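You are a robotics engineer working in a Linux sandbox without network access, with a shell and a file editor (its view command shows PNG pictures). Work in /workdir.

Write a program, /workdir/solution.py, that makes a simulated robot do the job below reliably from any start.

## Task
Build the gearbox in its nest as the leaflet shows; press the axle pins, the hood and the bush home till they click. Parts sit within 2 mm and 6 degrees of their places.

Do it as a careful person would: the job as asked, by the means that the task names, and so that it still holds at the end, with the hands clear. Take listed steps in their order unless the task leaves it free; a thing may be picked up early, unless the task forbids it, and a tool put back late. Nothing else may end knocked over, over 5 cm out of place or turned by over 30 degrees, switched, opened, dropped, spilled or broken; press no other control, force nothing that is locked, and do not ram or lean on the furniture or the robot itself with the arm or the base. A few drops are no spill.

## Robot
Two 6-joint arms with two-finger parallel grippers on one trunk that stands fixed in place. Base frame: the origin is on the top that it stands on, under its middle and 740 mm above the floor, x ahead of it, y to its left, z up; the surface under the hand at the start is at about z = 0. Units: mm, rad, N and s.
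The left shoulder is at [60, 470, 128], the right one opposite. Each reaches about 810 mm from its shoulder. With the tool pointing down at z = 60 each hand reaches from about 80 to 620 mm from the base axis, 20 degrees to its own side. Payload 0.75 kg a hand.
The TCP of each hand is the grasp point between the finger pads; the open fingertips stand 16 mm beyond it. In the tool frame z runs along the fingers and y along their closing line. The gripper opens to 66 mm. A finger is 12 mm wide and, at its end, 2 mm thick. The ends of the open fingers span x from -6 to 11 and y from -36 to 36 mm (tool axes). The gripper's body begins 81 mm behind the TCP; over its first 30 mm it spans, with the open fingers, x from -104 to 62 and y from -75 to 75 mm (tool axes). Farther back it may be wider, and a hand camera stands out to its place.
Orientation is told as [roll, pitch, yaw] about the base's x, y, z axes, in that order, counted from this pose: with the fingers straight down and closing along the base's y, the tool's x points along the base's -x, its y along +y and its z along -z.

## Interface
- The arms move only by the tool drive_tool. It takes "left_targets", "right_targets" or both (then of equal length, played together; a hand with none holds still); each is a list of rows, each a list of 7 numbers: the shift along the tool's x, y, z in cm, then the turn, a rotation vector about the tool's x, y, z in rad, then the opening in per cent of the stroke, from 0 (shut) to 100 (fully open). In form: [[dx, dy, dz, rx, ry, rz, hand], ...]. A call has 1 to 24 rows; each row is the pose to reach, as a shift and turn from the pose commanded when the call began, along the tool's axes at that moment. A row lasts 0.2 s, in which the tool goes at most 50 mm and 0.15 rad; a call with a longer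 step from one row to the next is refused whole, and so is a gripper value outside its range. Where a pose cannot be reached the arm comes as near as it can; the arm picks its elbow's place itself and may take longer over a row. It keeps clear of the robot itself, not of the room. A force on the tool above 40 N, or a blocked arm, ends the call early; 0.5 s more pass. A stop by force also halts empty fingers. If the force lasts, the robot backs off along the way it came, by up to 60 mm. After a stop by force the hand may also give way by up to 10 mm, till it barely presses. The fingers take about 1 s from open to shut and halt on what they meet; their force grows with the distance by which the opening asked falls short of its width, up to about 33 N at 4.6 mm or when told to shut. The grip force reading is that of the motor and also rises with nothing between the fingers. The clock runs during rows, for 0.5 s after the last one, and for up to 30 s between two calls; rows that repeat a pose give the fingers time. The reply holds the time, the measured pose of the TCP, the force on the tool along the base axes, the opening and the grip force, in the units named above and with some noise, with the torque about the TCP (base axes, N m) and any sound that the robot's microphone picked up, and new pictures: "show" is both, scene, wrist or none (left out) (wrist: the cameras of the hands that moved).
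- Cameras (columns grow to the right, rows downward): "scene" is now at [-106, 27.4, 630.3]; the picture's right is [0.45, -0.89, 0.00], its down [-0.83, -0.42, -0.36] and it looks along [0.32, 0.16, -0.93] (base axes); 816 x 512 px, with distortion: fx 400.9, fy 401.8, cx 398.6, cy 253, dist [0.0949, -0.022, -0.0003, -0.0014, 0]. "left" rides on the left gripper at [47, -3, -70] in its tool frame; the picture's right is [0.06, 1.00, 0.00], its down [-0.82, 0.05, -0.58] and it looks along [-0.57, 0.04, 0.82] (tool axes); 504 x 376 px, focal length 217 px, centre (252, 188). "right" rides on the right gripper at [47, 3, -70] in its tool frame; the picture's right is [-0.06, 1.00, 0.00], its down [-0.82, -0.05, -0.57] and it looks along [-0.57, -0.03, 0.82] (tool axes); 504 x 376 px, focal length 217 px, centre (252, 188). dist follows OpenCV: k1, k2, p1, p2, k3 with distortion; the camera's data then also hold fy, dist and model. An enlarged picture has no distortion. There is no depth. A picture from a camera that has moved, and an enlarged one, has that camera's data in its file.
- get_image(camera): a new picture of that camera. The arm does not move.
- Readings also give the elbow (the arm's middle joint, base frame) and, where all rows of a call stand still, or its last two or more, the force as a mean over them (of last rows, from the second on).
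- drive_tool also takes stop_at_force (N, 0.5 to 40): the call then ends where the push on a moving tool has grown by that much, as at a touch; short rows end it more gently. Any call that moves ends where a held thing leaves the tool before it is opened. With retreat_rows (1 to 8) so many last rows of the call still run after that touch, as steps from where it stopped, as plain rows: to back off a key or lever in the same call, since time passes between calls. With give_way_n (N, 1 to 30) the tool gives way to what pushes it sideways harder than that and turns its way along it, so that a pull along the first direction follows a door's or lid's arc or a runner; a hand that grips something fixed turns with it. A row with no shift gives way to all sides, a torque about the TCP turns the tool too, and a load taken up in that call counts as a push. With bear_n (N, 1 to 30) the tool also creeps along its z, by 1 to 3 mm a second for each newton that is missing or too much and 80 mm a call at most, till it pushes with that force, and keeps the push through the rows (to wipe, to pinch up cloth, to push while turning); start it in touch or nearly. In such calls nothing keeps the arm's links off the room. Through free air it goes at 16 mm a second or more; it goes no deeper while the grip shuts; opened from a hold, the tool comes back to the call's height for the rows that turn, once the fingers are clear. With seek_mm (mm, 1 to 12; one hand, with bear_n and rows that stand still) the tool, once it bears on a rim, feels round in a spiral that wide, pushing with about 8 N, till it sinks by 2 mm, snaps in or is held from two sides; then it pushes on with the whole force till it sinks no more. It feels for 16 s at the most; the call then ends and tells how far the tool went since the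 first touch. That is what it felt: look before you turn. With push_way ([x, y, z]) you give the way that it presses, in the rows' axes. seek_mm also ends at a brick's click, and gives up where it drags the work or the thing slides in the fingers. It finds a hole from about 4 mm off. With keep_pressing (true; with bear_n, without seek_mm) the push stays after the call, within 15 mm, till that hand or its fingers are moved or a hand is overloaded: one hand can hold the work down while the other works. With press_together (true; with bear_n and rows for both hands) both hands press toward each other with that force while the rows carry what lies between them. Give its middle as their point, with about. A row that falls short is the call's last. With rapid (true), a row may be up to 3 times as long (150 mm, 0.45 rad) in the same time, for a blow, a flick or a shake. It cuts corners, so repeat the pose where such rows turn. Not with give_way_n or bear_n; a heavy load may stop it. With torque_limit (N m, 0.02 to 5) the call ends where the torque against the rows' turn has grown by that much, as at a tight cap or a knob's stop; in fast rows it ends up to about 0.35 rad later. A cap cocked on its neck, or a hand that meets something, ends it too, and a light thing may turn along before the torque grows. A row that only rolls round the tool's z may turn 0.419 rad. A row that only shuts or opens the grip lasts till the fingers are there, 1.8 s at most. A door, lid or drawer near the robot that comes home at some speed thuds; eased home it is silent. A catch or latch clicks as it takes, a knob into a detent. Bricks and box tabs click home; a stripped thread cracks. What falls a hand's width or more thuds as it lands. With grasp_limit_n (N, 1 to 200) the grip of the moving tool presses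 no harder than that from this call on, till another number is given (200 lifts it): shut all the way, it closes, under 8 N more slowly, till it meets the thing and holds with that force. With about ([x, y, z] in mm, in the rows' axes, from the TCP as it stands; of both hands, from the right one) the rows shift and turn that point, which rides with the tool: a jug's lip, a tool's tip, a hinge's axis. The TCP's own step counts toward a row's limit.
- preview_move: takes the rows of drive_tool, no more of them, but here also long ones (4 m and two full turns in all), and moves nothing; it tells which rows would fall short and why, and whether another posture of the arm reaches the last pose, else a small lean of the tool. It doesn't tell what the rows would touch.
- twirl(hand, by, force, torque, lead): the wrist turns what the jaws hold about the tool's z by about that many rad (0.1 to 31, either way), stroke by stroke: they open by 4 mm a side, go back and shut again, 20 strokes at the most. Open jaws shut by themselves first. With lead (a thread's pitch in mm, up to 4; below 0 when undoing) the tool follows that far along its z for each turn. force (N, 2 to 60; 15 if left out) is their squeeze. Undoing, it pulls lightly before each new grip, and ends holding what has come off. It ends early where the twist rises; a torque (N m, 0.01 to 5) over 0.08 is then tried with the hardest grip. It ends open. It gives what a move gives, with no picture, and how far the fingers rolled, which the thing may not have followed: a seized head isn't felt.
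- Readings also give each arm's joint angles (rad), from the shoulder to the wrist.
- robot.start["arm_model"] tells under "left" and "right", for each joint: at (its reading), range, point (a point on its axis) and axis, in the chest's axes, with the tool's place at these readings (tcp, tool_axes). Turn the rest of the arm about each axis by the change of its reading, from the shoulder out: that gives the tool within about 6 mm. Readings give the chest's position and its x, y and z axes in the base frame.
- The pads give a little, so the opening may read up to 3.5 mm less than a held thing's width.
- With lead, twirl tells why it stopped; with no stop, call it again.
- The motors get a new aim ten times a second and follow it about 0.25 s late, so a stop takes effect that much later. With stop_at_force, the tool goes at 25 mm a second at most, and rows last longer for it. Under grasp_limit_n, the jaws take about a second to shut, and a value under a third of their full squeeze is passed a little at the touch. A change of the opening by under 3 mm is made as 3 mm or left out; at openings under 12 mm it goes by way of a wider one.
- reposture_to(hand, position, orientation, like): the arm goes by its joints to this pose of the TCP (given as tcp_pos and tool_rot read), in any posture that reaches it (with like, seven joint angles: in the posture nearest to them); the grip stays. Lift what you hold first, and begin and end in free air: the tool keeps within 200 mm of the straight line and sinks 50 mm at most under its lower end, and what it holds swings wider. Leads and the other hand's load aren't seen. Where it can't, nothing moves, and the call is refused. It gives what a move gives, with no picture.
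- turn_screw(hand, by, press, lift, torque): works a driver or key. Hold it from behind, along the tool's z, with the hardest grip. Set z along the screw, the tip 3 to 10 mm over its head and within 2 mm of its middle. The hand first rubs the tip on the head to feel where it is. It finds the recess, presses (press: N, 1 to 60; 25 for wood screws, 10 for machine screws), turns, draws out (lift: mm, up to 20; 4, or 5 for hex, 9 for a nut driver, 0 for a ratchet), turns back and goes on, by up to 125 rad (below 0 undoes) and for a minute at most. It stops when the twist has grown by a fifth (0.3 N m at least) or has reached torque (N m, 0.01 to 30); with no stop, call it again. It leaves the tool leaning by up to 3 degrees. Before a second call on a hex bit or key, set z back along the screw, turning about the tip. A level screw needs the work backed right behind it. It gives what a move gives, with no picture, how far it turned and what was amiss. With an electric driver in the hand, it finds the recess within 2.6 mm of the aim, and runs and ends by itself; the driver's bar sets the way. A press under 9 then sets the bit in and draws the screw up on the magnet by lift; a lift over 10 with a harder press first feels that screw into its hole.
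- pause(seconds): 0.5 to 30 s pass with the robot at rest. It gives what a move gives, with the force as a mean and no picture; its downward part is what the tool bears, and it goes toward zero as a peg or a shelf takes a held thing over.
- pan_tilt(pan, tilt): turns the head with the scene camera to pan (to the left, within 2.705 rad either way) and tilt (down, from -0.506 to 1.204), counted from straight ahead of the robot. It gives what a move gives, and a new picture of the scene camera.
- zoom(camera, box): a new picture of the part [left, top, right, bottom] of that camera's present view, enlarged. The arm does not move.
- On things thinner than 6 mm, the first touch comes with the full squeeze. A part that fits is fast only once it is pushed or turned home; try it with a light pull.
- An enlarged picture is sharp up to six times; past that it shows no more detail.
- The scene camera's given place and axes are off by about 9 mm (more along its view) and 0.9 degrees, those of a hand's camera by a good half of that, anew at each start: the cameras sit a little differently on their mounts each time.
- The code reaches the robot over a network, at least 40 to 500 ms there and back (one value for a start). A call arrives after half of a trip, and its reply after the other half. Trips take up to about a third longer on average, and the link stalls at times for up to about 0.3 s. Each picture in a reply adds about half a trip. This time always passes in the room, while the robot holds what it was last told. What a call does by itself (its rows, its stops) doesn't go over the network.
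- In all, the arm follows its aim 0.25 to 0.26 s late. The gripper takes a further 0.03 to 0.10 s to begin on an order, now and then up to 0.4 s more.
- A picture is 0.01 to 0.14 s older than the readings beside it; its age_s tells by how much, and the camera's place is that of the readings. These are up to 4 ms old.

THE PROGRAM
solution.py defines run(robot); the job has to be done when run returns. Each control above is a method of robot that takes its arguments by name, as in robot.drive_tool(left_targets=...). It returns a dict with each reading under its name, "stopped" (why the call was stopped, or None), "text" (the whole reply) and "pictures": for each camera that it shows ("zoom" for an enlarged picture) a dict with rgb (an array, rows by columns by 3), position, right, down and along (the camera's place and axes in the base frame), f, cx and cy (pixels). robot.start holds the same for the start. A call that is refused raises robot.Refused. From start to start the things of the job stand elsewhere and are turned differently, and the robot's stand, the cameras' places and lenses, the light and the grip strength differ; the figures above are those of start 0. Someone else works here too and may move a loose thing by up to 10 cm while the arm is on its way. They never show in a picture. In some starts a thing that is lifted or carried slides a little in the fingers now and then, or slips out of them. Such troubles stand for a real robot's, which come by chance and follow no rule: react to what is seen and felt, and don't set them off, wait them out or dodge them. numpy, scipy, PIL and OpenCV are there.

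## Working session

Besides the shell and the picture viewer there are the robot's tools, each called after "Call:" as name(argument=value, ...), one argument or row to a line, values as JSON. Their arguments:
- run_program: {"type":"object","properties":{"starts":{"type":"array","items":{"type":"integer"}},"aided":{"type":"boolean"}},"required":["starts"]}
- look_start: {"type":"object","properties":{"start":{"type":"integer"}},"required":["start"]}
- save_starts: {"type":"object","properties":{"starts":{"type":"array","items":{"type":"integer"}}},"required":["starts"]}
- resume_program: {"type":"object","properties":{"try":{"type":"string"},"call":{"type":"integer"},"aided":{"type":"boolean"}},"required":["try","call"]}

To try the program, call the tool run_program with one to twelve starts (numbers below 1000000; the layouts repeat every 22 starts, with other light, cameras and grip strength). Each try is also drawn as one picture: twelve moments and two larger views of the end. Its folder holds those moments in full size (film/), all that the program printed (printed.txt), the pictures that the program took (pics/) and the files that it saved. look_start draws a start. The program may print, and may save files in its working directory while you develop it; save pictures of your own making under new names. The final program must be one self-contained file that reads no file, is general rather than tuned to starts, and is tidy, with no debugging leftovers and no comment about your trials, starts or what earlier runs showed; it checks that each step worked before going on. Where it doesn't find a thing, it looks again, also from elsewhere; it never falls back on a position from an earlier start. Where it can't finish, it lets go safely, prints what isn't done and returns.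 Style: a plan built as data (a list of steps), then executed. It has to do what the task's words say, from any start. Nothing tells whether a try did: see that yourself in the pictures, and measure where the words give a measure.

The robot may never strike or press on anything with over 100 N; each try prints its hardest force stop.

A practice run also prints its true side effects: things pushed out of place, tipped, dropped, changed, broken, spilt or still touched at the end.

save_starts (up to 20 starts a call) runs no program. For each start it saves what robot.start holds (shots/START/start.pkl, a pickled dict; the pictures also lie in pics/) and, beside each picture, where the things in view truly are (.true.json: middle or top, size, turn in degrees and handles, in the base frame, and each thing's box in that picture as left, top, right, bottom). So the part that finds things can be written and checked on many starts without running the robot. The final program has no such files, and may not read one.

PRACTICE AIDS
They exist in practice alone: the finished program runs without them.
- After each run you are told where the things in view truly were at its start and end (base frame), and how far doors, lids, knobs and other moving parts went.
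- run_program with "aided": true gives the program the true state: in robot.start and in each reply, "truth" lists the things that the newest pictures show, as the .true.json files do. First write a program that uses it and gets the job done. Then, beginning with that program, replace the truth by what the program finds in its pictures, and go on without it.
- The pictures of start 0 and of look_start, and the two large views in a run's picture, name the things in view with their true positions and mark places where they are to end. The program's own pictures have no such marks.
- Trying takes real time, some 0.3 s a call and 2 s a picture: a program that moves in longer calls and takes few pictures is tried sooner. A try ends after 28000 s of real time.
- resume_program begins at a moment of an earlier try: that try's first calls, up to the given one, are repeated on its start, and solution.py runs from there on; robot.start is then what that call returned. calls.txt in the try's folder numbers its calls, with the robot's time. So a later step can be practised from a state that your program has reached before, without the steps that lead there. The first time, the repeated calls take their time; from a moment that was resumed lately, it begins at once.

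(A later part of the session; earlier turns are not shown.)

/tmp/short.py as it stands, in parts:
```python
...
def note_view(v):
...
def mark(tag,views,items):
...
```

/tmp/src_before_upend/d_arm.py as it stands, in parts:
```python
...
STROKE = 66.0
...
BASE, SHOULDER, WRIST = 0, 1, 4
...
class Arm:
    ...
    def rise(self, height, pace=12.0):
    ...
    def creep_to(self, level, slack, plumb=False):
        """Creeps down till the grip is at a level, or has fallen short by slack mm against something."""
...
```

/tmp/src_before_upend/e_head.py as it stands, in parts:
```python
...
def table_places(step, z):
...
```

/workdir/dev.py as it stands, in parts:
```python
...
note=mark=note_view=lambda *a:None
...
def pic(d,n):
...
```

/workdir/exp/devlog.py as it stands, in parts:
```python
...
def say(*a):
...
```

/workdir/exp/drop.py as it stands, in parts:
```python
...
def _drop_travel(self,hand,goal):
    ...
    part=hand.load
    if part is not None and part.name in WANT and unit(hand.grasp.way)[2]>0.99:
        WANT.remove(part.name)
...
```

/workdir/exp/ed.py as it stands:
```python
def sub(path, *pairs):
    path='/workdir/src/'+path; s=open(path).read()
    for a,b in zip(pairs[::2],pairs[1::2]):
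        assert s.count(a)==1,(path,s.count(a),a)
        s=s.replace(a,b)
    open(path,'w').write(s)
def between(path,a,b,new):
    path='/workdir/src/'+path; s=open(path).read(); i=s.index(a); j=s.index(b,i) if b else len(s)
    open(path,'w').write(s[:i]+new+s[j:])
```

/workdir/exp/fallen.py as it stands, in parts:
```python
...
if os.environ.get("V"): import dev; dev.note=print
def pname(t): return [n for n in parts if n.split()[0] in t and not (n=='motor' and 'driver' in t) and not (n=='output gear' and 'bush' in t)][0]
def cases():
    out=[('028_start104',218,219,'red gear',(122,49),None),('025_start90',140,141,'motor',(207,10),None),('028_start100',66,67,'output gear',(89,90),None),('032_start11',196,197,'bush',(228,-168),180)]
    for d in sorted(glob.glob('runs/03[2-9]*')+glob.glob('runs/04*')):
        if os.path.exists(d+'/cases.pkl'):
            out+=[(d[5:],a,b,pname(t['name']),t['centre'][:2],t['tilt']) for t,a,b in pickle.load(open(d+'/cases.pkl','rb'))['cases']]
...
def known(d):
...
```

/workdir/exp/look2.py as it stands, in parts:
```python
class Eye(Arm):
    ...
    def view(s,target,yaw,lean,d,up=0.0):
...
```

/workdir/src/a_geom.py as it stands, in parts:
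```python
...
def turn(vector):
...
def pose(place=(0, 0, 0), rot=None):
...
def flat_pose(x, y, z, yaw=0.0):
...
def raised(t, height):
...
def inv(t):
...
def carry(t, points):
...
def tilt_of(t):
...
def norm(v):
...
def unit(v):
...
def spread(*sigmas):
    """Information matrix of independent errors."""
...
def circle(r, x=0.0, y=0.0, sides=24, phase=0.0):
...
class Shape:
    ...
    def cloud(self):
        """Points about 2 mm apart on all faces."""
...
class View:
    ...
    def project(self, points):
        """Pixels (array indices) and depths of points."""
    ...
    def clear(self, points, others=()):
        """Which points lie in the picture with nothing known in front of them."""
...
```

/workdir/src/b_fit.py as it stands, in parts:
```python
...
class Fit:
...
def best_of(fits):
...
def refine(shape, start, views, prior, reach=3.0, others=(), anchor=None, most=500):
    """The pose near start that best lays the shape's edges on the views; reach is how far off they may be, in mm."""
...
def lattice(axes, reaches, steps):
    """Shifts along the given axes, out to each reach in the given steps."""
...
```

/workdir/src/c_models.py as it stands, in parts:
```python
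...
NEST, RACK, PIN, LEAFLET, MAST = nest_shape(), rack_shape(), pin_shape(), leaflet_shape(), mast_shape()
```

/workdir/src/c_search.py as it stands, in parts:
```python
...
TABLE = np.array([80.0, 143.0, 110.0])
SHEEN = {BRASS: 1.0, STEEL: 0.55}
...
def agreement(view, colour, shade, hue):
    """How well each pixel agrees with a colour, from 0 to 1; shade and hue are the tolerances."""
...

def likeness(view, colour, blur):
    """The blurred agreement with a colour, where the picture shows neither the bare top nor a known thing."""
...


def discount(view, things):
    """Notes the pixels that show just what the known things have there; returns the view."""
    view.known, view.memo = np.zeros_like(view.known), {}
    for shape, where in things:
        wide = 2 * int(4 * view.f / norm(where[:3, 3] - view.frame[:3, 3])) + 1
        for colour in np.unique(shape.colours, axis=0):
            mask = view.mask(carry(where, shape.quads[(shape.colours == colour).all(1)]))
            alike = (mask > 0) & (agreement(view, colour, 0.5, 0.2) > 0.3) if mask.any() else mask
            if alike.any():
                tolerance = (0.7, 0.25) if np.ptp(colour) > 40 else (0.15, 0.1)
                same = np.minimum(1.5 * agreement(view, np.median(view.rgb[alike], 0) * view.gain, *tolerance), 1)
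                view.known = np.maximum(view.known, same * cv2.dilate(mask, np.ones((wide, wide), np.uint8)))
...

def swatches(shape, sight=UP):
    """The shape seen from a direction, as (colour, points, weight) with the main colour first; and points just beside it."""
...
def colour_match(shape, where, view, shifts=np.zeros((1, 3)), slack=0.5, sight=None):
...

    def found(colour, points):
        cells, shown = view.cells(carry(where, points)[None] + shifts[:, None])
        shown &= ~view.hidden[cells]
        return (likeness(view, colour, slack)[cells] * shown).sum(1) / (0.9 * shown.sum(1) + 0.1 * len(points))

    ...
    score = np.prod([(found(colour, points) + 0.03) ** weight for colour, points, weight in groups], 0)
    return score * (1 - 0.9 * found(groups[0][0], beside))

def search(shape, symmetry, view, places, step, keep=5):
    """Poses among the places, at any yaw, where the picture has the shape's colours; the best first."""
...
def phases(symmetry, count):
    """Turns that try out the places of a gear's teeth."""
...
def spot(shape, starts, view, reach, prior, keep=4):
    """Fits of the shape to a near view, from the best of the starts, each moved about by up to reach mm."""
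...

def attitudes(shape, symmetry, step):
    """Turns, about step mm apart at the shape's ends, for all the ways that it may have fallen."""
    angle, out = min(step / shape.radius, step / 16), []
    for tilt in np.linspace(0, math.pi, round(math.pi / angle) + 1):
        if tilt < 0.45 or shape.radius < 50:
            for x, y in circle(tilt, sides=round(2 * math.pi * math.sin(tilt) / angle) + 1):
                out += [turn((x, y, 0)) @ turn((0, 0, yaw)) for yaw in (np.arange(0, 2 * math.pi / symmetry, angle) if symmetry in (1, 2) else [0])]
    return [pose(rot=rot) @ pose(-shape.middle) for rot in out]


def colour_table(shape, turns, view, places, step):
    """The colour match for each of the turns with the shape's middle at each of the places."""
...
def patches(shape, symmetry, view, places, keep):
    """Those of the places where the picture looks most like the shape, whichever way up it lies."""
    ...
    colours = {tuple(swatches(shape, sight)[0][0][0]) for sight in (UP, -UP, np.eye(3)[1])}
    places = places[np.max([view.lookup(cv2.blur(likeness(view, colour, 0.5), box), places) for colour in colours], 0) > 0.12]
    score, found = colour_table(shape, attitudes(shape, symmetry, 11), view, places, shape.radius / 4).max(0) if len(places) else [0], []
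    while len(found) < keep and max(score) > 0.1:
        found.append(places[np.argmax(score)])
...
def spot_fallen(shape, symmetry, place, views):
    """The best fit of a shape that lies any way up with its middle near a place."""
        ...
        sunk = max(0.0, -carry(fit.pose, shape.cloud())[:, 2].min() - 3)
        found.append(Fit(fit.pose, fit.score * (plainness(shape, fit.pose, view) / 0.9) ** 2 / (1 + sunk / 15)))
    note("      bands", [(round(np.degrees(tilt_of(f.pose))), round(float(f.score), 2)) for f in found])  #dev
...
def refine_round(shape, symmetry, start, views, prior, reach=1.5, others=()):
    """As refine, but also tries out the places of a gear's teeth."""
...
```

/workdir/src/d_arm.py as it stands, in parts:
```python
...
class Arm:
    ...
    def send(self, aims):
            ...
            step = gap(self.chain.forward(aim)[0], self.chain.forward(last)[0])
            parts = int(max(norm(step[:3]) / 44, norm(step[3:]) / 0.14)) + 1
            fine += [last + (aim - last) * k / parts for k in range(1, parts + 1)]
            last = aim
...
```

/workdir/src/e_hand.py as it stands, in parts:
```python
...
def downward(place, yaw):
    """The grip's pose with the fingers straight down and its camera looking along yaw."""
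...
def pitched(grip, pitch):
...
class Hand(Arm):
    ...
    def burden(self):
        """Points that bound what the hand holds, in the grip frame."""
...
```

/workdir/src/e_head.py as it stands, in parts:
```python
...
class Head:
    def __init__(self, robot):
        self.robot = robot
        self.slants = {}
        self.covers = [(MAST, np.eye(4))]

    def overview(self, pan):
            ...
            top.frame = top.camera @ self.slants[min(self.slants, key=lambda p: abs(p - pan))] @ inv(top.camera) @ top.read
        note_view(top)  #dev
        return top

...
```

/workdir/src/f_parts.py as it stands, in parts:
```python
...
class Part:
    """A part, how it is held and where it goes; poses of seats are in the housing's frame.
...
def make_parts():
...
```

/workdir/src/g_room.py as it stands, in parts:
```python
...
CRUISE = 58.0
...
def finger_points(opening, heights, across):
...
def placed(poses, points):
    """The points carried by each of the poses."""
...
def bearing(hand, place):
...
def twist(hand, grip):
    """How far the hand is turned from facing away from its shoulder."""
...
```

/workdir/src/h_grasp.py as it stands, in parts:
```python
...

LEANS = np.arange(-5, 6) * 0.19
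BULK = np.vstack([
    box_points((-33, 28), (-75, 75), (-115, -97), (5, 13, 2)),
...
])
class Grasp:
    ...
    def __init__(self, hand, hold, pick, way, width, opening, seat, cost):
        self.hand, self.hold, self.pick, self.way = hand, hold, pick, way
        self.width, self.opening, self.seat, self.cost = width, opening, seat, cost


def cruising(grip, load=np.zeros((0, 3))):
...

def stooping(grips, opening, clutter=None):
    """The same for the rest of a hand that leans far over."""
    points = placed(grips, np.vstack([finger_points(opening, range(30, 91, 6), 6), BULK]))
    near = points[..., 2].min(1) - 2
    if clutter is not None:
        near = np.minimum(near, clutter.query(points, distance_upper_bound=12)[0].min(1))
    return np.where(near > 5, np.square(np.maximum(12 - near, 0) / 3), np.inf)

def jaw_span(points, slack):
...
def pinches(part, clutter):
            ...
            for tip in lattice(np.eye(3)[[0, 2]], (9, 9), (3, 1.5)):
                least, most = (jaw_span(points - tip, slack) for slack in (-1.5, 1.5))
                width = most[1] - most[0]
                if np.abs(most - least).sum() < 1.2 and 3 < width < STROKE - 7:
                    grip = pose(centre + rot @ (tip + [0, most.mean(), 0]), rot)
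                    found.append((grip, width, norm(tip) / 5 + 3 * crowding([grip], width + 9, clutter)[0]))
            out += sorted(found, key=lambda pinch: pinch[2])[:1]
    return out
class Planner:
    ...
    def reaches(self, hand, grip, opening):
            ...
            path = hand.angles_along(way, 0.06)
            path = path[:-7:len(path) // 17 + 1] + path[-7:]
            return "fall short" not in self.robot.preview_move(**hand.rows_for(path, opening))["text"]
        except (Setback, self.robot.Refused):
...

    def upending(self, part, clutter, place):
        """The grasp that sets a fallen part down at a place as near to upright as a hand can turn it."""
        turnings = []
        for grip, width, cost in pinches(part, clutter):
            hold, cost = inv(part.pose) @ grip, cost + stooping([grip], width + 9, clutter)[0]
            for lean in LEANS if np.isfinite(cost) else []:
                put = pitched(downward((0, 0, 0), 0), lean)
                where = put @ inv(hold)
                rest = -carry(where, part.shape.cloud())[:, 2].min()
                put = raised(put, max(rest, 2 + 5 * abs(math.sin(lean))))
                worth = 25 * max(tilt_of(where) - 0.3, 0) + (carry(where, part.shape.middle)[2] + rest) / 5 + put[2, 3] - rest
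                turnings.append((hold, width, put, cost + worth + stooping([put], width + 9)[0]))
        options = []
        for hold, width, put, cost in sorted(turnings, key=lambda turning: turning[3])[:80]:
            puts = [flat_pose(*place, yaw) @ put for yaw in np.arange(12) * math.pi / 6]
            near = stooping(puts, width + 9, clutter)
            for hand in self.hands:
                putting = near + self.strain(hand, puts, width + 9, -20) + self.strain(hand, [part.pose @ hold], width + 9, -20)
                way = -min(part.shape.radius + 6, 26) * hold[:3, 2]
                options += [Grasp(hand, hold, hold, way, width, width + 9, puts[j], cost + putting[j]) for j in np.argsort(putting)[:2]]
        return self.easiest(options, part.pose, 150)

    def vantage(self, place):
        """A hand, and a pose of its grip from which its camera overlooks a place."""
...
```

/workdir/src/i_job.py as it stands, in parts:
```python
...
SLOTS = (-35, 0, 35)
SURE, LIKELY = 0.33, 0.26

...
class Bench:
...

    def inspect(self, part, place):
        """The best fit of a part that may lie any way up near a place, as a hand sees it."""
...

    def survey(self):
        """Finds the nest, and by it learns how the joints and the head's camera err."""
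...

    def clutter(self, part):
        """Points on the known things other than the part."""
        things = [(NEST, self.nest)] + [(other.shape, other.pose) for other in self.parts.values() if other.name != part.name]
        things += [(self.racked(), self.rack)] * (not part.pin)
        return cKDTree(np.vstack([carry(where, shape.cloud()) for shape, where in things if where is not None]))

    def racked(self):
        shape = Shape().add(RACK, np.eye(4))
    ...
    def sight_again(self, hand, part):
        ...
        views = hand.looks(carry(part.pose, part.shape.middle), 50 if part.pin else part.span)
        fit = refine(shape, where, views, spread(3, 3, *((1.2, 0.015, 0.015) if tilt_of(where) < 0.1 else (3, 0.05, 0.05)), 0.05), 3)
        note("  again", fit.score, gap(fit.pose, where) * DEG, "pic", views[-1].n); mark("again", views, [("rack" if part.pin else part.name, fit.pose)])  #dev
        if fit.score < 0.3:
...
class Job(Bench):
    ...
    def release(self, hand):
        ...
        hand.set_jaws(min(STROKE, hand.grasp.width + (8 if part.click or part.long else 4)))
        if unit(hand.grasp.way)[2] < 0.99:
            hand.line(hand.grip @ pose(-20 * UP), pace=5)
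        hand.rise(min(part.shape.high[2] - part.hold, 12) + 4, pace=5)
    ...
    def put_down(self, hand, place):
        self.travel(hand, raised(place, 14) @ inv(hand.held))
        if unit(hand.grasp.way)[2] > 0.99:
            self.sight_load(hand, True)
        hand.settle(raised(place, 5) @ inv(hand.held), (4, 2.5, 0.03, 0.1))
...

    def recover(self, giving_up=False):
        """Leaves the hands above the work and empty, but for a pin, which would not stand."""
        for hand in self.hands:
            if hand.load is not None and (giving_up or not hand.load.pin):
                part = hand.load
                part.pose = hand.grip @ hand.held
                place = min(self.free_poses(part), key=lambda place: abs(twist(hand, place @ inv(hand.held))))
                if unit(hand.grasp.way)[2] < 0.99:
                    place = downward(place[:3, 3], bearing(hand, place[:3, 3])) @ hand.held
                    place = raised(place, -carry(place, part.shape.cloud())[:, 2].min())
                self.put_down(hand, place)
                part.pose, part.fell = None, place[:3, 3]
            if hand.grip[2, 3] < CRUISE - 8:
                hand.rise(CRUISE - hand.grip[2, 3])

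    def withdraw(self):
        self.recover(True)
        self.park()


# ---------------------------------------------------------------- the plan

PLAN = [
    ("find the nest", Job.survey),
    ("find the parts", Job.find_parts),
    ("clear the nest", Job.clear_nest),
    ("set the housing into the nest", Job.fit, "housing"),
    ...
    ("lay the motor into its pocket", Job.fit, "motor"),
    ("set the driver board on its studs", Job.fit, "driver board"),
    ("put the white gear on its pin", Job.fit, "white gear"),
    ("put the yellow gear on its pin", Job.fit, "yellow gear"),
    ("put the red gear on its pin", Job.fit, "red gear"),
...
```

View /workdir/v/a.png

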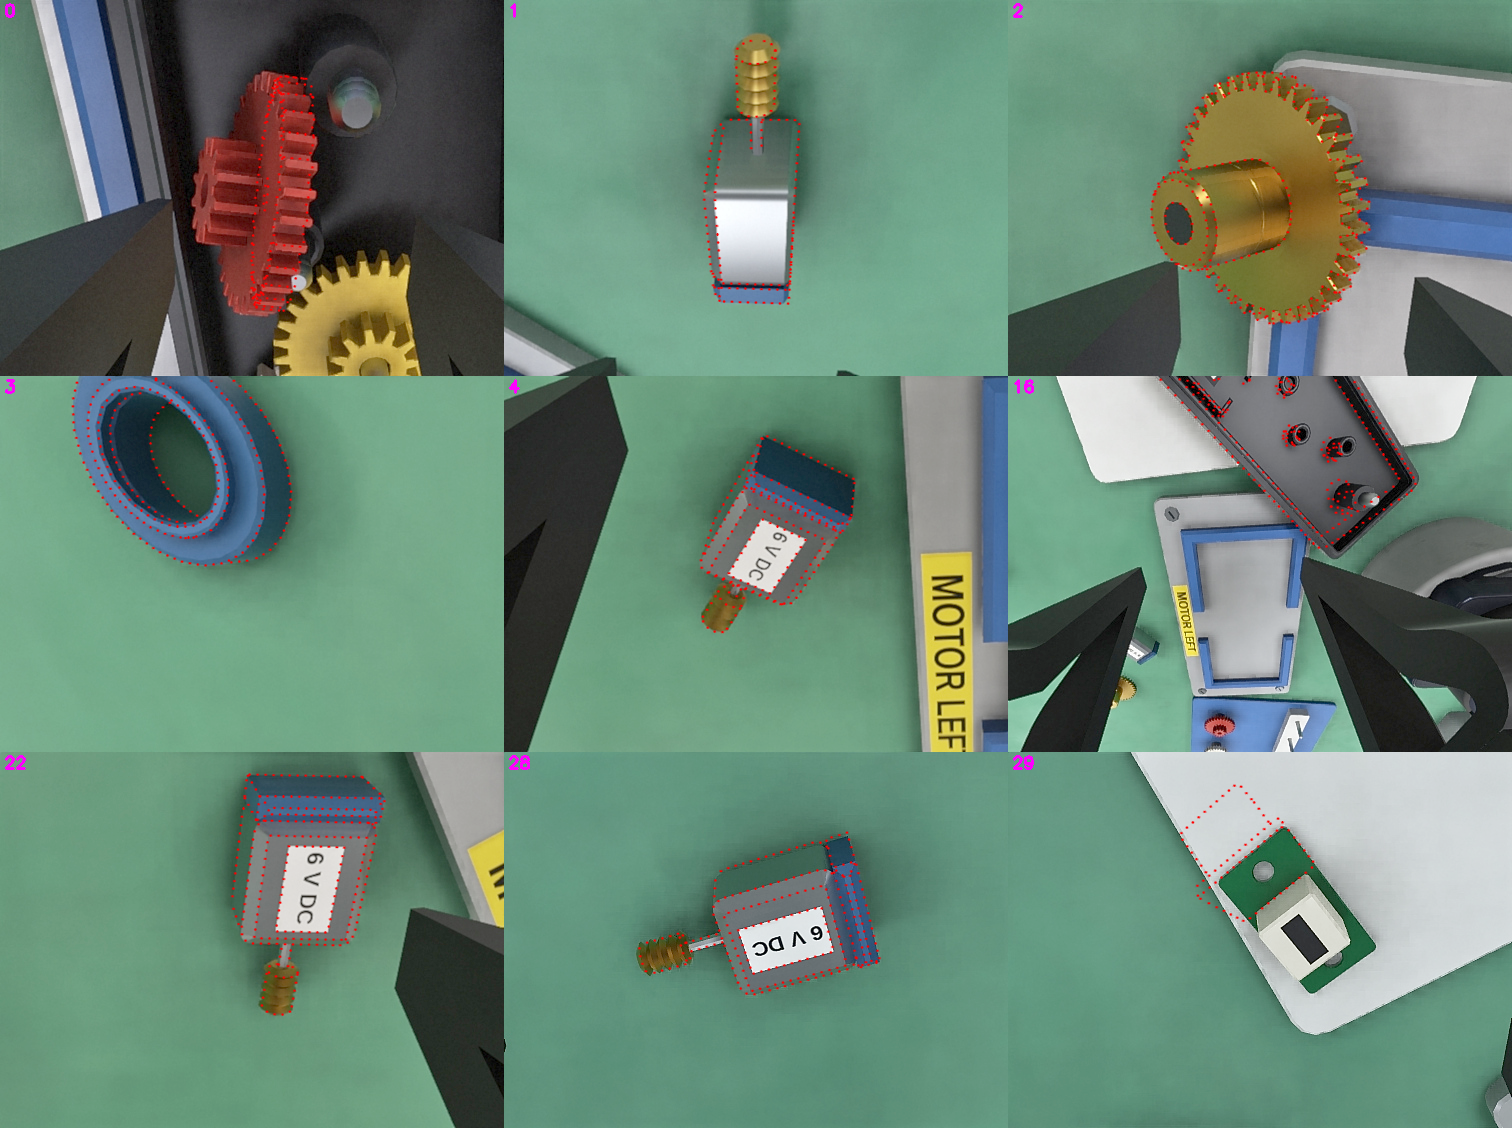

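```bash
cd /workdir && sed -i 's|(plainness(shape, fit.pose, view) / 0.9) \*\* 2|(plainness(shape, fit.pose, view) / 0.85) ** 2|' src/c_search.py && cat > exp/headp.py <<'E'
from dev import *
parts=make_parts(); ims=[]
for s in (3,4,11,15,17,20):
    d=f'runs/033_start{s}'; c=pickle.load(open(d+'/cases.pkl','rb'))
    things=[(NEST,c['nest']),(parts['housing'].shape,c['housing']),(parts['hood'].shape,c['hood']),(RACK,c['rack'])]
    views=[pic(d,n) for n in c['heads']]
    for v in views: v.covers=[(MAST,np.eye(4)),(LEAFLET,c['leaflet'])]; discount(v,things)
    row=[]; t0=time.time()
    for n in sys.argv[1:] or ['motor','driver board','white gear','yellow gear','red gear','output gear','bush']:
        p=parts[n]; v=views[0]; pl=table_places(max(p.shape.radius/4,2),10)
        found=patches(p.shape,p.symmetry,v,pl,3)
        for k in range(3):
            im=np.zeros((64,64,3),np.uint8)
            if k<len(found):
                u=v.project(found[k])[0]; im=cv2.getRectSubPix(v.rgb[:,:,::-1].copy(),(64,64),(float(u[0]),float(u[1])))
            row.append(im)
        row.append(np.zeros((64,6,3),np.uint8))
    ims.append(np.hstack(row)); print(s,round(time.time()-t0),flush=True)
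cv2.imwrite('v/a.png',np.vstack(ims))
E
time ./r exp/headp.py
```

```text
3 47
4 46
11 48
15 46
17 45
20 53
real	5m16.359s
user	5m13.824s
sys	0m2.010s
```

View /workdir/v/a.png

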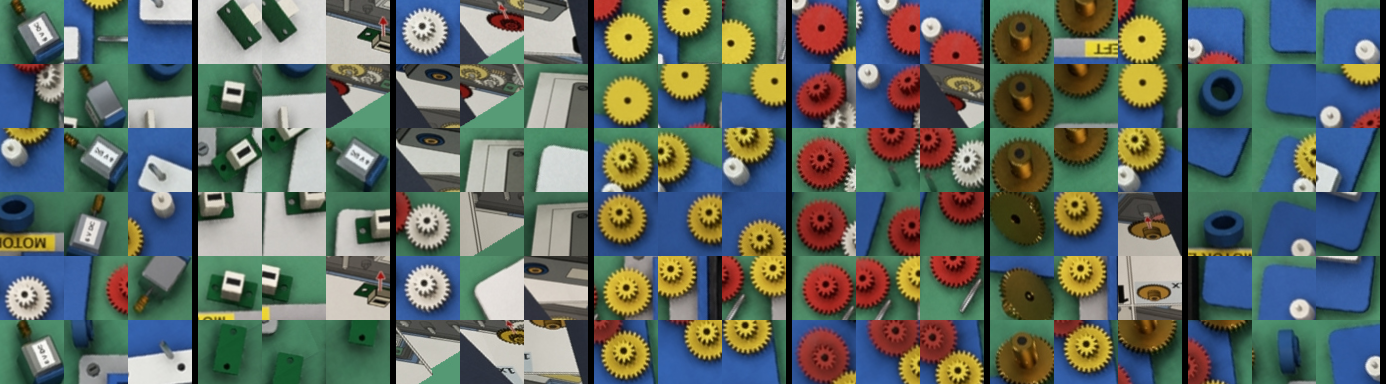

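```bash
cd /workdir && cat > /tmp/p.py <<'E'
from ed import *
sub('c_search.py','''def swatches(shape''','''def changes(view, before):
    """A copy of a picture in which all counts as known that an earlier one from the same place shows as well."""
    now, then = (np.log(cv2.blur(v.rgb, (3, 3)) * v.gain + 30).astype(np.float32) for v in (view, before))
    apart = np.min([np.abs(now - np.roll(then, shift, (0, 1))).max(2) for shift in lattice(np.eye(2), (2, 2), (2, 2)).astype(int)], 0)
    out = copy.copy(view)
    out.known, out.memo = np.exp(-np.square(np.square(apart / 0.12))), {}
    return out


def swatches(shape''','''    view.known, view.memo = np.zeros_like(view.known), {}
''','''    view.memo = {}
''')
E
./r /tmp/p.py; python3 - <<'E'
s=open('/workdir/exp/headp.py').read()
s=s.replace("    for v in views: v.covers","    P=pickle.load(open(d+'/pics.pkl','rb')); first=[pic(d,[k for k,q in enumerate(P) if q.get('pan')==v.pan][0]) for v in views]; views=[changes(v,b) for v,b in zip(views,first)]; cv2.imwrite(f'v/k{s}.png',cv2.resize((views[0].rgb[:,:,::-1]*(1-views[0].known[...,None])).astype(np.uint8),None,fx=.5,fy=.5,interpolation=cv2.INTER_AREA))\n    for v in views: v.covers")
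s=s.replace("cv2.imwrite('v/a.png',np.vstack(ims))","a=np.vstack(ims); k=np.hstack([cv2.imread(f'v/k{s}.png')[:420] for s in (3,20)])[:,:a.shape[1]]; k=np.pad(k,((0,0),(0,a.shape[1]-k.shape[1]),(0,0))); cv2.imwrite('v/a.png',np.vstack([a,k]))")
open('/workdir/exp/headp.py','w').write(s)
E
time ./r exp/headp.py
```

```text
3 16
4 7
11 8
15 7
17 5
20 7
real	1m33.542s
user	1m32.056s
sys	0m3.742s
```

View /workdir/v/a.png

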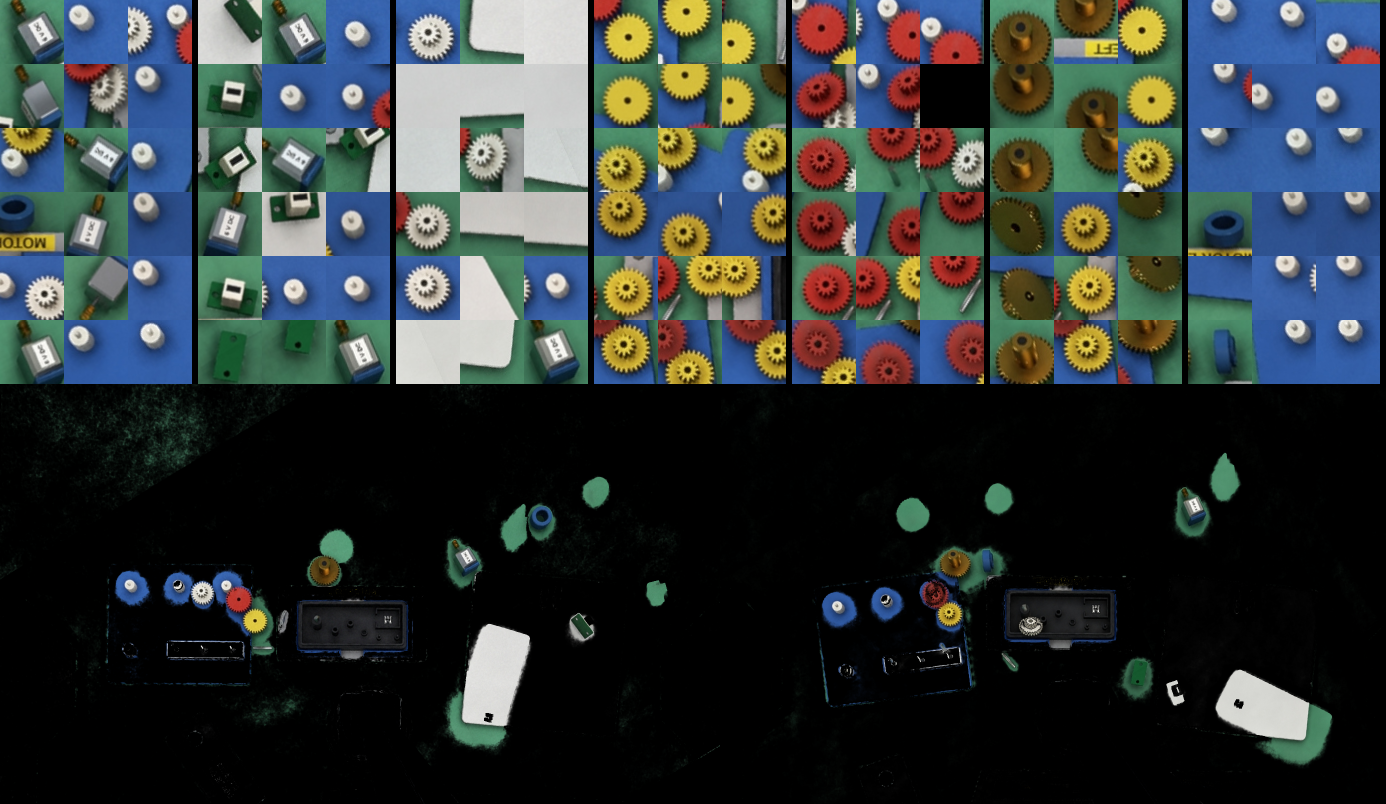

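```bash
cd /workdir && cat > /tmp/p.py <<'E'
from ed import *
between('c_search.py','def likeness','def discount','''def likeness(view, colour, blur, known=False):
    """The blurred agreement with a colour, where the picture does not show the bare top nor, unless wanted, a known thing."""
    key = tuple(colour)
    if "bare" not in view.memo:
        view.memo["bare"] = agreement(view, TABLE, 0.3, 0.12)
    if key not in view.memo:
        view.memo[key] = agreement(view, colour, SHEEN.get(key, 0.4), 0.2) * (1 - view.memo["bare"])
    if (key, blur, known) not in view.memo:
        view.memo[key, blur, known] = cv2.GaussianBlur(view.memo[key] * (1 if known else 1 - view.known), (0, 0), blur)
    return view.memo[key, blur, known]


''')
sub('c_search.py','def found(colour, points):','def found(colour, points, known=False):','likeness(view, colour, slack)[cells]','likeness(view, colour, slack, known)[cells]','found(groups[0][0], beside))','found(groups[0][0], beside, True))')
E
./r /tmp/p.py; sed -i 's/np.vstack(\[a,k\])/a/' exp/headp.py; time ./r exp/headp.py
```

```text
3 13
4 7
11 8
15 7
17 5
20 8
real	1m29.662s
user	1m31.378s
sys	0m3.388s
```

View /workdir/v/a.png

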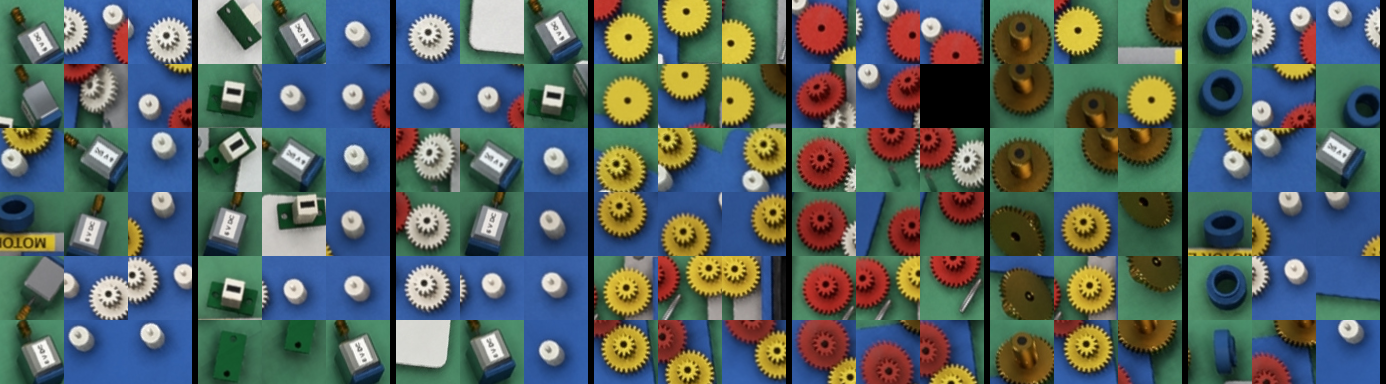

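```bash
cd /workdir && cat > /tmp/p.py <<'E'
from ed import *
between('c_search.py','def discount','def changes','''def discount(view, things):
    """Notes the pixels that show the strong colours which known things have there; returns the view."""
    for shape, where in things:
        wide = 2 * int(4 * view.f / norm(where[:3, 3] - view.frame[:3, 3])) + 1
        for colour in np.unique(shape.colours[np.ptp(shape.colours, axis=1) > 40], axis=0):
            mask = cv2.dilate(view.mask(carry(where, shape.quads[(shape.colours == colour).all(1)])), np.ones((wide, wide), np.uint8))
            view.known = np.maximum(view.known, mask * np.minimum(1.5 * agreement(view, colour, 0.7, 0.25), 1))
    return view


''')
between('c_search.py','def attitudes','def colour_table','''def attitudes(shape, symmetry, step):
    """Turns, about step mm apart at the shape's ends, for all the ways that it may have fallen."""
    angle, out = min(step / shape.radius, step / 16), []
    yaws = np.arange(0, 2 * math.pi / symmetry, angle) if symmetry in (1, 2) else [0]
    for tilt in np.linspace(0, math.pi, round(math.pi / angle) + 1):
        out += [turn((x, y, 0)) @ turn((0, 0, yaw)) for x, y in circle(tilt, sides=round(2 * math.pi * math.sin(tilt) / angle) + 1) for yaw in yaws]
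    return [pose(rot=rot) @ pose(-shape.middle) for rot in out]


''')
sub('c_search.py','''for colour in colours], 0) > 0.12]
''','''for colour in colours], 0) > 0.12]
    places = places[view.clear(places)] if len(places) else places
''')
sub('e_head.py','''        self.slants = {}
''','''        self.slants, self.first = {}, {}
''','''        note_view(top)  #dev
''','''        self.first.setdefault(pan, top)
        note_view(top)  #dev
''')
sub('d_arm.py','''            parts = int(max(norm(step[:3]) / 44, norm(step[3:]) / 0.14)) + 1
''','''            parts = int(max(norm(step[:3]) / 44, norm(step[3:]) / 0.14, np.abs(aim - last).max() / 0.2)) + 1
''')
sub('h_grasp.py','LEANS = np.arange(-5, 6) * 0.19','LEANS = np.arange(-7, 6) * 0.17',
'''def stooping(grips, opening, clutter=None):
    """The same for the rest of a hand that leans far over."""
    points = placed(grips, np.vstack([finger_points(opening, range(30, 91, 6), 6), BULK]))
    near = points[..., 2].min(1) - 2
    if clutter is not None:
        near = np.minimum(near, clutter.query(points, distance_upper_bound=12)[0].min(1))
''','''def stooping(grips, opening, clutter):
    """The same for the rest of a hand that leans far over."""
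    points = placed(grips, np.vstack([finger_points(opening, range(30, 91, 6), 6), BULK]))
    near = np.minimum(clutter.query(points, distance_upper_bound=12)[0], points[..., 2] - 2).min(1)
''','''                least, most = (jaw_span(points - tip, slack) for slack in (-1.5, 1.5))
''','''                core, least, most = (jaw_span(points - tip, slack) for slack in (-3, -1.5, 1.5))
''','''                    found.append((grip, width, norm(tip) / 5 + 3 * crowding([grip], width + 9, clutter)[0]))
''','''                    found.append((grip, width, norm(tip) / 5 + min(np.abs(most - core).sum(), 3) + 3 * crowding([grip], width + 9, clutter)[0]))
''','''            path = path[:-7:len(path) // 17 + 1] + path[-7:]
''','''            if min(q[WRIST] for q in path) < 0.55:
                return False
            path = path[:-7:len(path) // 17 + 1] + path[-7:]
''')
between('h_grasp.py','    def upending','    def vantage','''    def upending(self, part, clutter, place):
        """The grasp that sets a fallen part down at a place as near to upright as a hand can turn it."""
        turnings, options = [], []
        for grip, width, cost in pinches(part, clutter):
            hold, cost = inv(part.pose) @ grip, cost + stooping([grip], width + 9, clutter)[0]
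            for lean in LEANS if np.isfinite(cost) else []:
                put = pitched(downward((0, 0, 0), 0), lean)
                where = put @ inv(hold)
                rest = -carry(where, part.shape.cloud())[:, 2].min()
                height = max(rest, 2 + 5 * abs(math.sin(lean)), 11 - carry(put, BULK)[:, 2].min())
                fault = 25 * max(tilt_of(where) - 0.3, 0) + (carry(where, part.shape.middle)[2] + rest) / 5 + 0.15 * (height - rest)
                turnings.append((hold, width, raised(put, height), cost + fault))
        for hold, width, put, cost in sorted(turnings, key=lambda turning: turning[3])[:80]:
            grips = np.array([part.pose @ hold] + [flat_pose(*place, yaw) @ put for yaw in np.arange(12) * math.pi / 6])
            near, way = stooping(grips[1:], width + 9, clutter), -min(part.shape.radius + 6, 26) * hold[:3, 2]
            for hand in self.hands:
                outward = grips[:, :2, 2] * unit(grips[:, :2, 3] - hand.base)
                strain = self.strain(hand, grips, width + 9, -20) + 8 * np.square(outward.sum(1))
                putting = near + strain[0] + 0.3 * strain[1:]
                options += [Grasp(hand, hold, hold, way, width, width + 9, grips[1 + j], cost + putting[j]) for j in np.argsort(putting)[:3]]
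        return self.easiest(options, part.pose, 200)

''')
between('i_job.py','    def inspect','    def survey','''    def things(self, part):
        """The shapes and poses of the known things other than the part."""
        things = [(NEST, self.nest)] + [(other.shape, other.pose) for other in self.parts.values() if other is not part]
        return [(shape, where) for shape, where in things + [(self.racked(), self.rack)] * (not part.pin) if where is not None]

    def inspect(self, part, place):
        """The best fit of a part that may lie any way up near a place, as a hand sees it."""
        self.park()
        vantage, fits = self.planner.vantage(place), []
        if vantage is not None:
            hand, shape = vantage.hand, part.shape
            hand.jaws = STROKE
            self.travel(hand, vantage.pick)
            view = discount(hand.look(), self.things(part))
            for patch in patches(shape, part.symmetry, view, np.r_[place[:2], 12] + lattice(np.eye(3)[:2], (45, 45), (shape.radius / 4,) * 2), 3):
                if best_of(fits).score < PLAIN:
                    views = [view, discount(hand.look(patch, 2 * shape.radius + 30), self.things(part))]
                    fits.append(spot_fallen(shape, part.symmetry, patch, views))
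                    note("  inspect", part.name, patch, fits[-1].score, carry(fits[-1].pose, shape.middle), "tilt", np.degrees(tilt_of(fits[-1].pose)), "pic", views[-1].n); mark("inspect", views, [(part.name, fits[-1].pose)])  #dev
        return best_of(fits)

    def track_down(self, part):
        """A part's best fit: upright on the top or, where it is not so or may have fallen, any way up."""
        fell, part.fell = part.fell, None
        fit = Fit(np.eye(4)) if fell is None or part.long else self.inspect(part, fell)
        if fit.score > PLAIN:
            return fit
        upright = self.search(part.shape, part.symmetry, part.rest)
        if part.long or fell is None and upright.score > SURE:
            return upright
        places = [upright.pose[:3, 3]] * int(upright.score > LIKELY)
        for view in self.views[:2]:
            view = view if fell is None else changes(view, self.head.first[view.pan])
            places += patches(part.shape, part.symmetry, view, table_places(part.shape.radius / 4, 10), 3)
        for k, place in enumerate(places):
            if fit.score < PLAIN and all(norm(place[:2] - other[:2]) > 25 for other in places[:k]):
                fit = best_of([fit, self.inspect(part, place)])
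        return fit if fit.score > LIKELY else upright

''')
between('i_job.py','    def clutter','    def racked','''    def clutter(self, part):
        return cKDTree(np.vstack([carry(where, shape.cloud()) for shape, where in self.things(part)]))

''')
sub('i_job.py','SURE, LIKELY = 0.33, 0.26','PLAIN, SURE, LIKELY = 0.48, 0.33, 0.26',
'''        fit = refine(shape, where, views, spread(3, 3, *((1.2, 0.015, 0.015) if tilt_of(where) < 0.1 else (3, 0.05, 0.05)), 0.05), 3)
''','''        prior = spread(3, 3, *((1.2, 0.015, 0.015) if tilt_of(where) < 0.1 else (3, 0.05, 0.05)), 0.05)
        fit = refine(shape, where, views, prior, 3)
        if fit.score < 0.55 and not part.pin:
            starts = [where @ flat_pose(0, 0, 0, yaw) for yaw in phases(part.symmetry, 3)]
            fit = best_of([fit] + [refine_round(shape, part.symmetry, other.pose, views, prior) for other in spot(shape, starts, views[1], 12, prior)])
''')
between('i_job.py','    def recover','    def withdraw','''    def recover(self, giving_up=False):
        """Leaves the hands above the work and empty, but for a pin, which would not stand."""
        for hand in self.hands:
            if hand.load is not None and (giving_up or not hand.load.pin):
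                self.unload(hand)
            if hand.grip[2, 3] < CRUISE - 8:
                hand.rise(CRUISE - hand.grip[2, 3])

    def unload(self, hand):
        """Sets what a hand holds down on the bare top or, failing that, right below."""
        part = hand.load
        part.pose = hand.grip @ hand.held
        try:
            place = min(self.free_poses(part), key=lambda place: abs(twist(hand, place @ inv(hand.held))))
            if not hand.grasp.upright:
                place = downward(place[:3, 3], bearing(hand, place[:3, 3])) @ hand.held
                place = raised(place, -carry(place, part.shape.cloud())[:, 2].min())
            self.put_down(hand, place)
        except (Setback, self.robot.Refused):
            if hand.load is None:
                raise
            hand.creep_to(hand.grip[2, 3] - carry(hand.grip, np.vstack([hand.burden(), BULK]))[:, 2].min(), 4)
            self.release(hand)
        part.pose, part.fell = None, part.pose[:3, 3]

''')
sub('i_job.py','''        if unit(hand.grasp.way)[2] < 0.99:
            hand.line''','''        if not hand.grasp.upright:
            hand.line''','''        if unit(hand.grasp.way)[2] > 0.99:
''','''        if hand.grasp.upright:
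''')
sub('h_grasp.py','''        self.width, self.opening, self.seat, self.cost = width, opening, seat, cost
''','''        self.width, self.opening, self.seat, self.cost = width, opening, seat, cost
        self.upright = unit(way)[2] > 0.999
''')
E
./r /tmp/p.py; time ./r exp/upend.py motor "driver board" "white gear" "output gear" bush;  ./r exp/fallen.py 3 4 5 23 31
```

```text
motor up=[-0. -0. -1.] tilt 180 | r c40 w42.2 lean 49/-68 z7.7 put 63 drop 18.1 -> 90 (2s) | l c8 w42.2 lean -29/49 z8.7 put 12 drop -0.0 -> 0 (2s)
motor up=[0. 1. 0.] tilt 90 | l c7 w42.2 lean 29/-49 z8.7 put 12 drop 0.0 -> 0 (2s)
motor up=[-0. -1. -0.] tilt 90 | l c7 w42.2 lean 29/-49 z8.7 put 12 drop -0.0 -> 0 (2s)
driver board up=[-0. -0. -1.] tilt 180 | r c37 w16.0 lean 49/-68 z7.4 put 63 drop 13.7 -> 0 (2s)
driver board up=[-0.78 -0.   -0.62] tilt 129 | l c20 w16.0 lean 39/-68 z11.7 put 22 drop 21.3 -> 0 (1s)
driver board up=[ 0.   -0.99 -0.17] tilt 100 | l c9 w12.1 lean -39/49 z6.3 put 12 drop 0.0 -> 0 (2s)
driver board up=[ 0.78  0.   -0.63] tilt 129 | l c20 w16.0 lean 39/-68 z11.7 put 22 drop 21.3 -> 0 (1s)
driver board up=[-0.    0.99 -0.17] tilt 100 | r c9 w12.1 lean -39/49 z6.3 put 12 drop 0.0 -> 0 (2s)
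white gear up=[ 0.  0. -1.] tilt 180 | r c38 w27.9 lean 49/-68 z7.2 put 63 drop 18.6 -> 0 (9s)
white gear up=[-1.   -0.09 -0.  ] tilt 90 | r c7 w27.9 lean 29/-49 z11.3 put 12 drop 0.0 -> 0 (1s)
output gear up=[-0.3   0.72 -0.62] tilt 128 | l c18 w37.3 lean 39/-68 z11.3 put 22 drop 21.5 -> 0 (2s)
bush up=[-0. -0. -1.] tilt 180 | r c38 w25.0 lean 49/-68 z7.8 put 63 drop 20.7 -> 0 (8s)
bush up=[-0.92  0.38 -0.  ] tilt 90 | r c9 w24.6 lean -19/49 z9.6 put 22 drop 1.7 -> 0 (2s)
3 bush [[0.0, 0.0], [13.0, 7.0], [0.0, 13.0]] fit 0.33 [ 233. -168.    6.] tilt 179 true 180 t 1.5 3.9
4 motor [[0.0, 0.0], [-25.0, -6.0], [-37.0, -31.0]] fit 0.41 [206. -12.   8.] tilt 1 true 0 t 2.6 17.8
5 yellow gear [[4.0, 0.0]] fit 0.69 [152. 167.   4.] tilt 0 true 0 t 0.6 6.0
23 driver board [[4.0, -9.0], [-9.0, 9.0], [-9.0, -22.0]] fit 0.69 [ 86. -81.  13.] tilt 7 true 7 t 1.6 6.0
31 bush [[0.0, 0.0], [-10.0, 10.0], [3.0, -13.0]] fit 0.72 [192.  11.   9.] tilt 31 true 31 t 0.3 2.5
real	0m45.838s
user	0m43.921s
sys	0m0.348s
```

```bash
cd /workdir && cat > /tmp/p.py <<'E'
from ed import *
sub('h_grasp.py','''                fault = 25 * max(tilt_of(where) - 0.3, 0) + (carry(where, part.shape.middle)[2] + rest) / 5 + 0.15 * (height - rest)
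''','''                fault = np.interp(tilt_of(where), (0.2, 0.7, math.pi), (0, 3, 76)) + 0.15 * (height - rest)
                fault += (carry(where, part.shape.middle)[2] + rest) / 5
''')
E
./r /tmp/p.py; sed -i 's/unit(hand.grasp.way)\[2\]>0.99/hand.grasp.upright/' exp/drop.py; cat > exp/flip.py <<'E'

def _truth(job,part):
    for t in job.robot.robot.get_image(camera='scene').get('truth',[]):
        if part.name.split()[0] in t['name'] and 'parts board' not in t['name'] and part.name.split()[-1] in t['name']: say('   TRUTH',t['name'],t['centre'],'tilt',t.get('tilt'))
_insp=Bench.inspect
def _inspect(self,part,place):
    f=_insp(self,part,place); _truth(self,part); return f
Bench.inspect=_inspect
def _flip(job,name):
    rs=np.random.RandomState(int(abs(job.robot.start['right_tcp_pos'][0]*1000))%9973+len(name)); part=job.parts[name]
    if not getattr(part,'flipped',0):
        if part.pose is None: job.find(part)
        job.park(); g=job.planner.choose(part,job.clutter(part)); hand=g.hand; hand.jaws=g.opening
        job.travel(hand,cruising(part.pose@g.pick)); job.sight_part(hand,part)
        old=Part.holds
        Part.holds=lambda s:[(pitched(downward((0,0,s.hold+3),y),0.75),0) for y in ((0,) if s.round else (0,math.pi/s.symmetry))]
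        g=job.planner.choose(part,job.clutter(part),None,[hand]); Part.holds=old
        job.grab(part,g); place=job.free_place(part); part.flipped=1
        b=bearing(hand,place)+math.pi/2*np.sign(twist(hand,hand.grip))
        job.travel(hand,pitched(downward(place+(0,0,45),b),-rs.choice([0.8,1.19])))
        job.release(hand); part.pose,part.fell=None,place; say('FLIPPED',name); job.recover()
    job.stand_up(part); say('STOOD',name,part.pose[:3,3]); job.park(); _truth(job,part)
PLAN=PLAN[:3]+[('flip '+n,_flip,n) for n in ('motor','driver board','white gear','output gear','bush')]+[PLAN[-1]]
_co=carry_out
def carry_out(*a): _co(*a); return True
ATTEMPTS=3
E
./build exp/devlog.py exp/flip.py && echo ok
```

```text
ok
```

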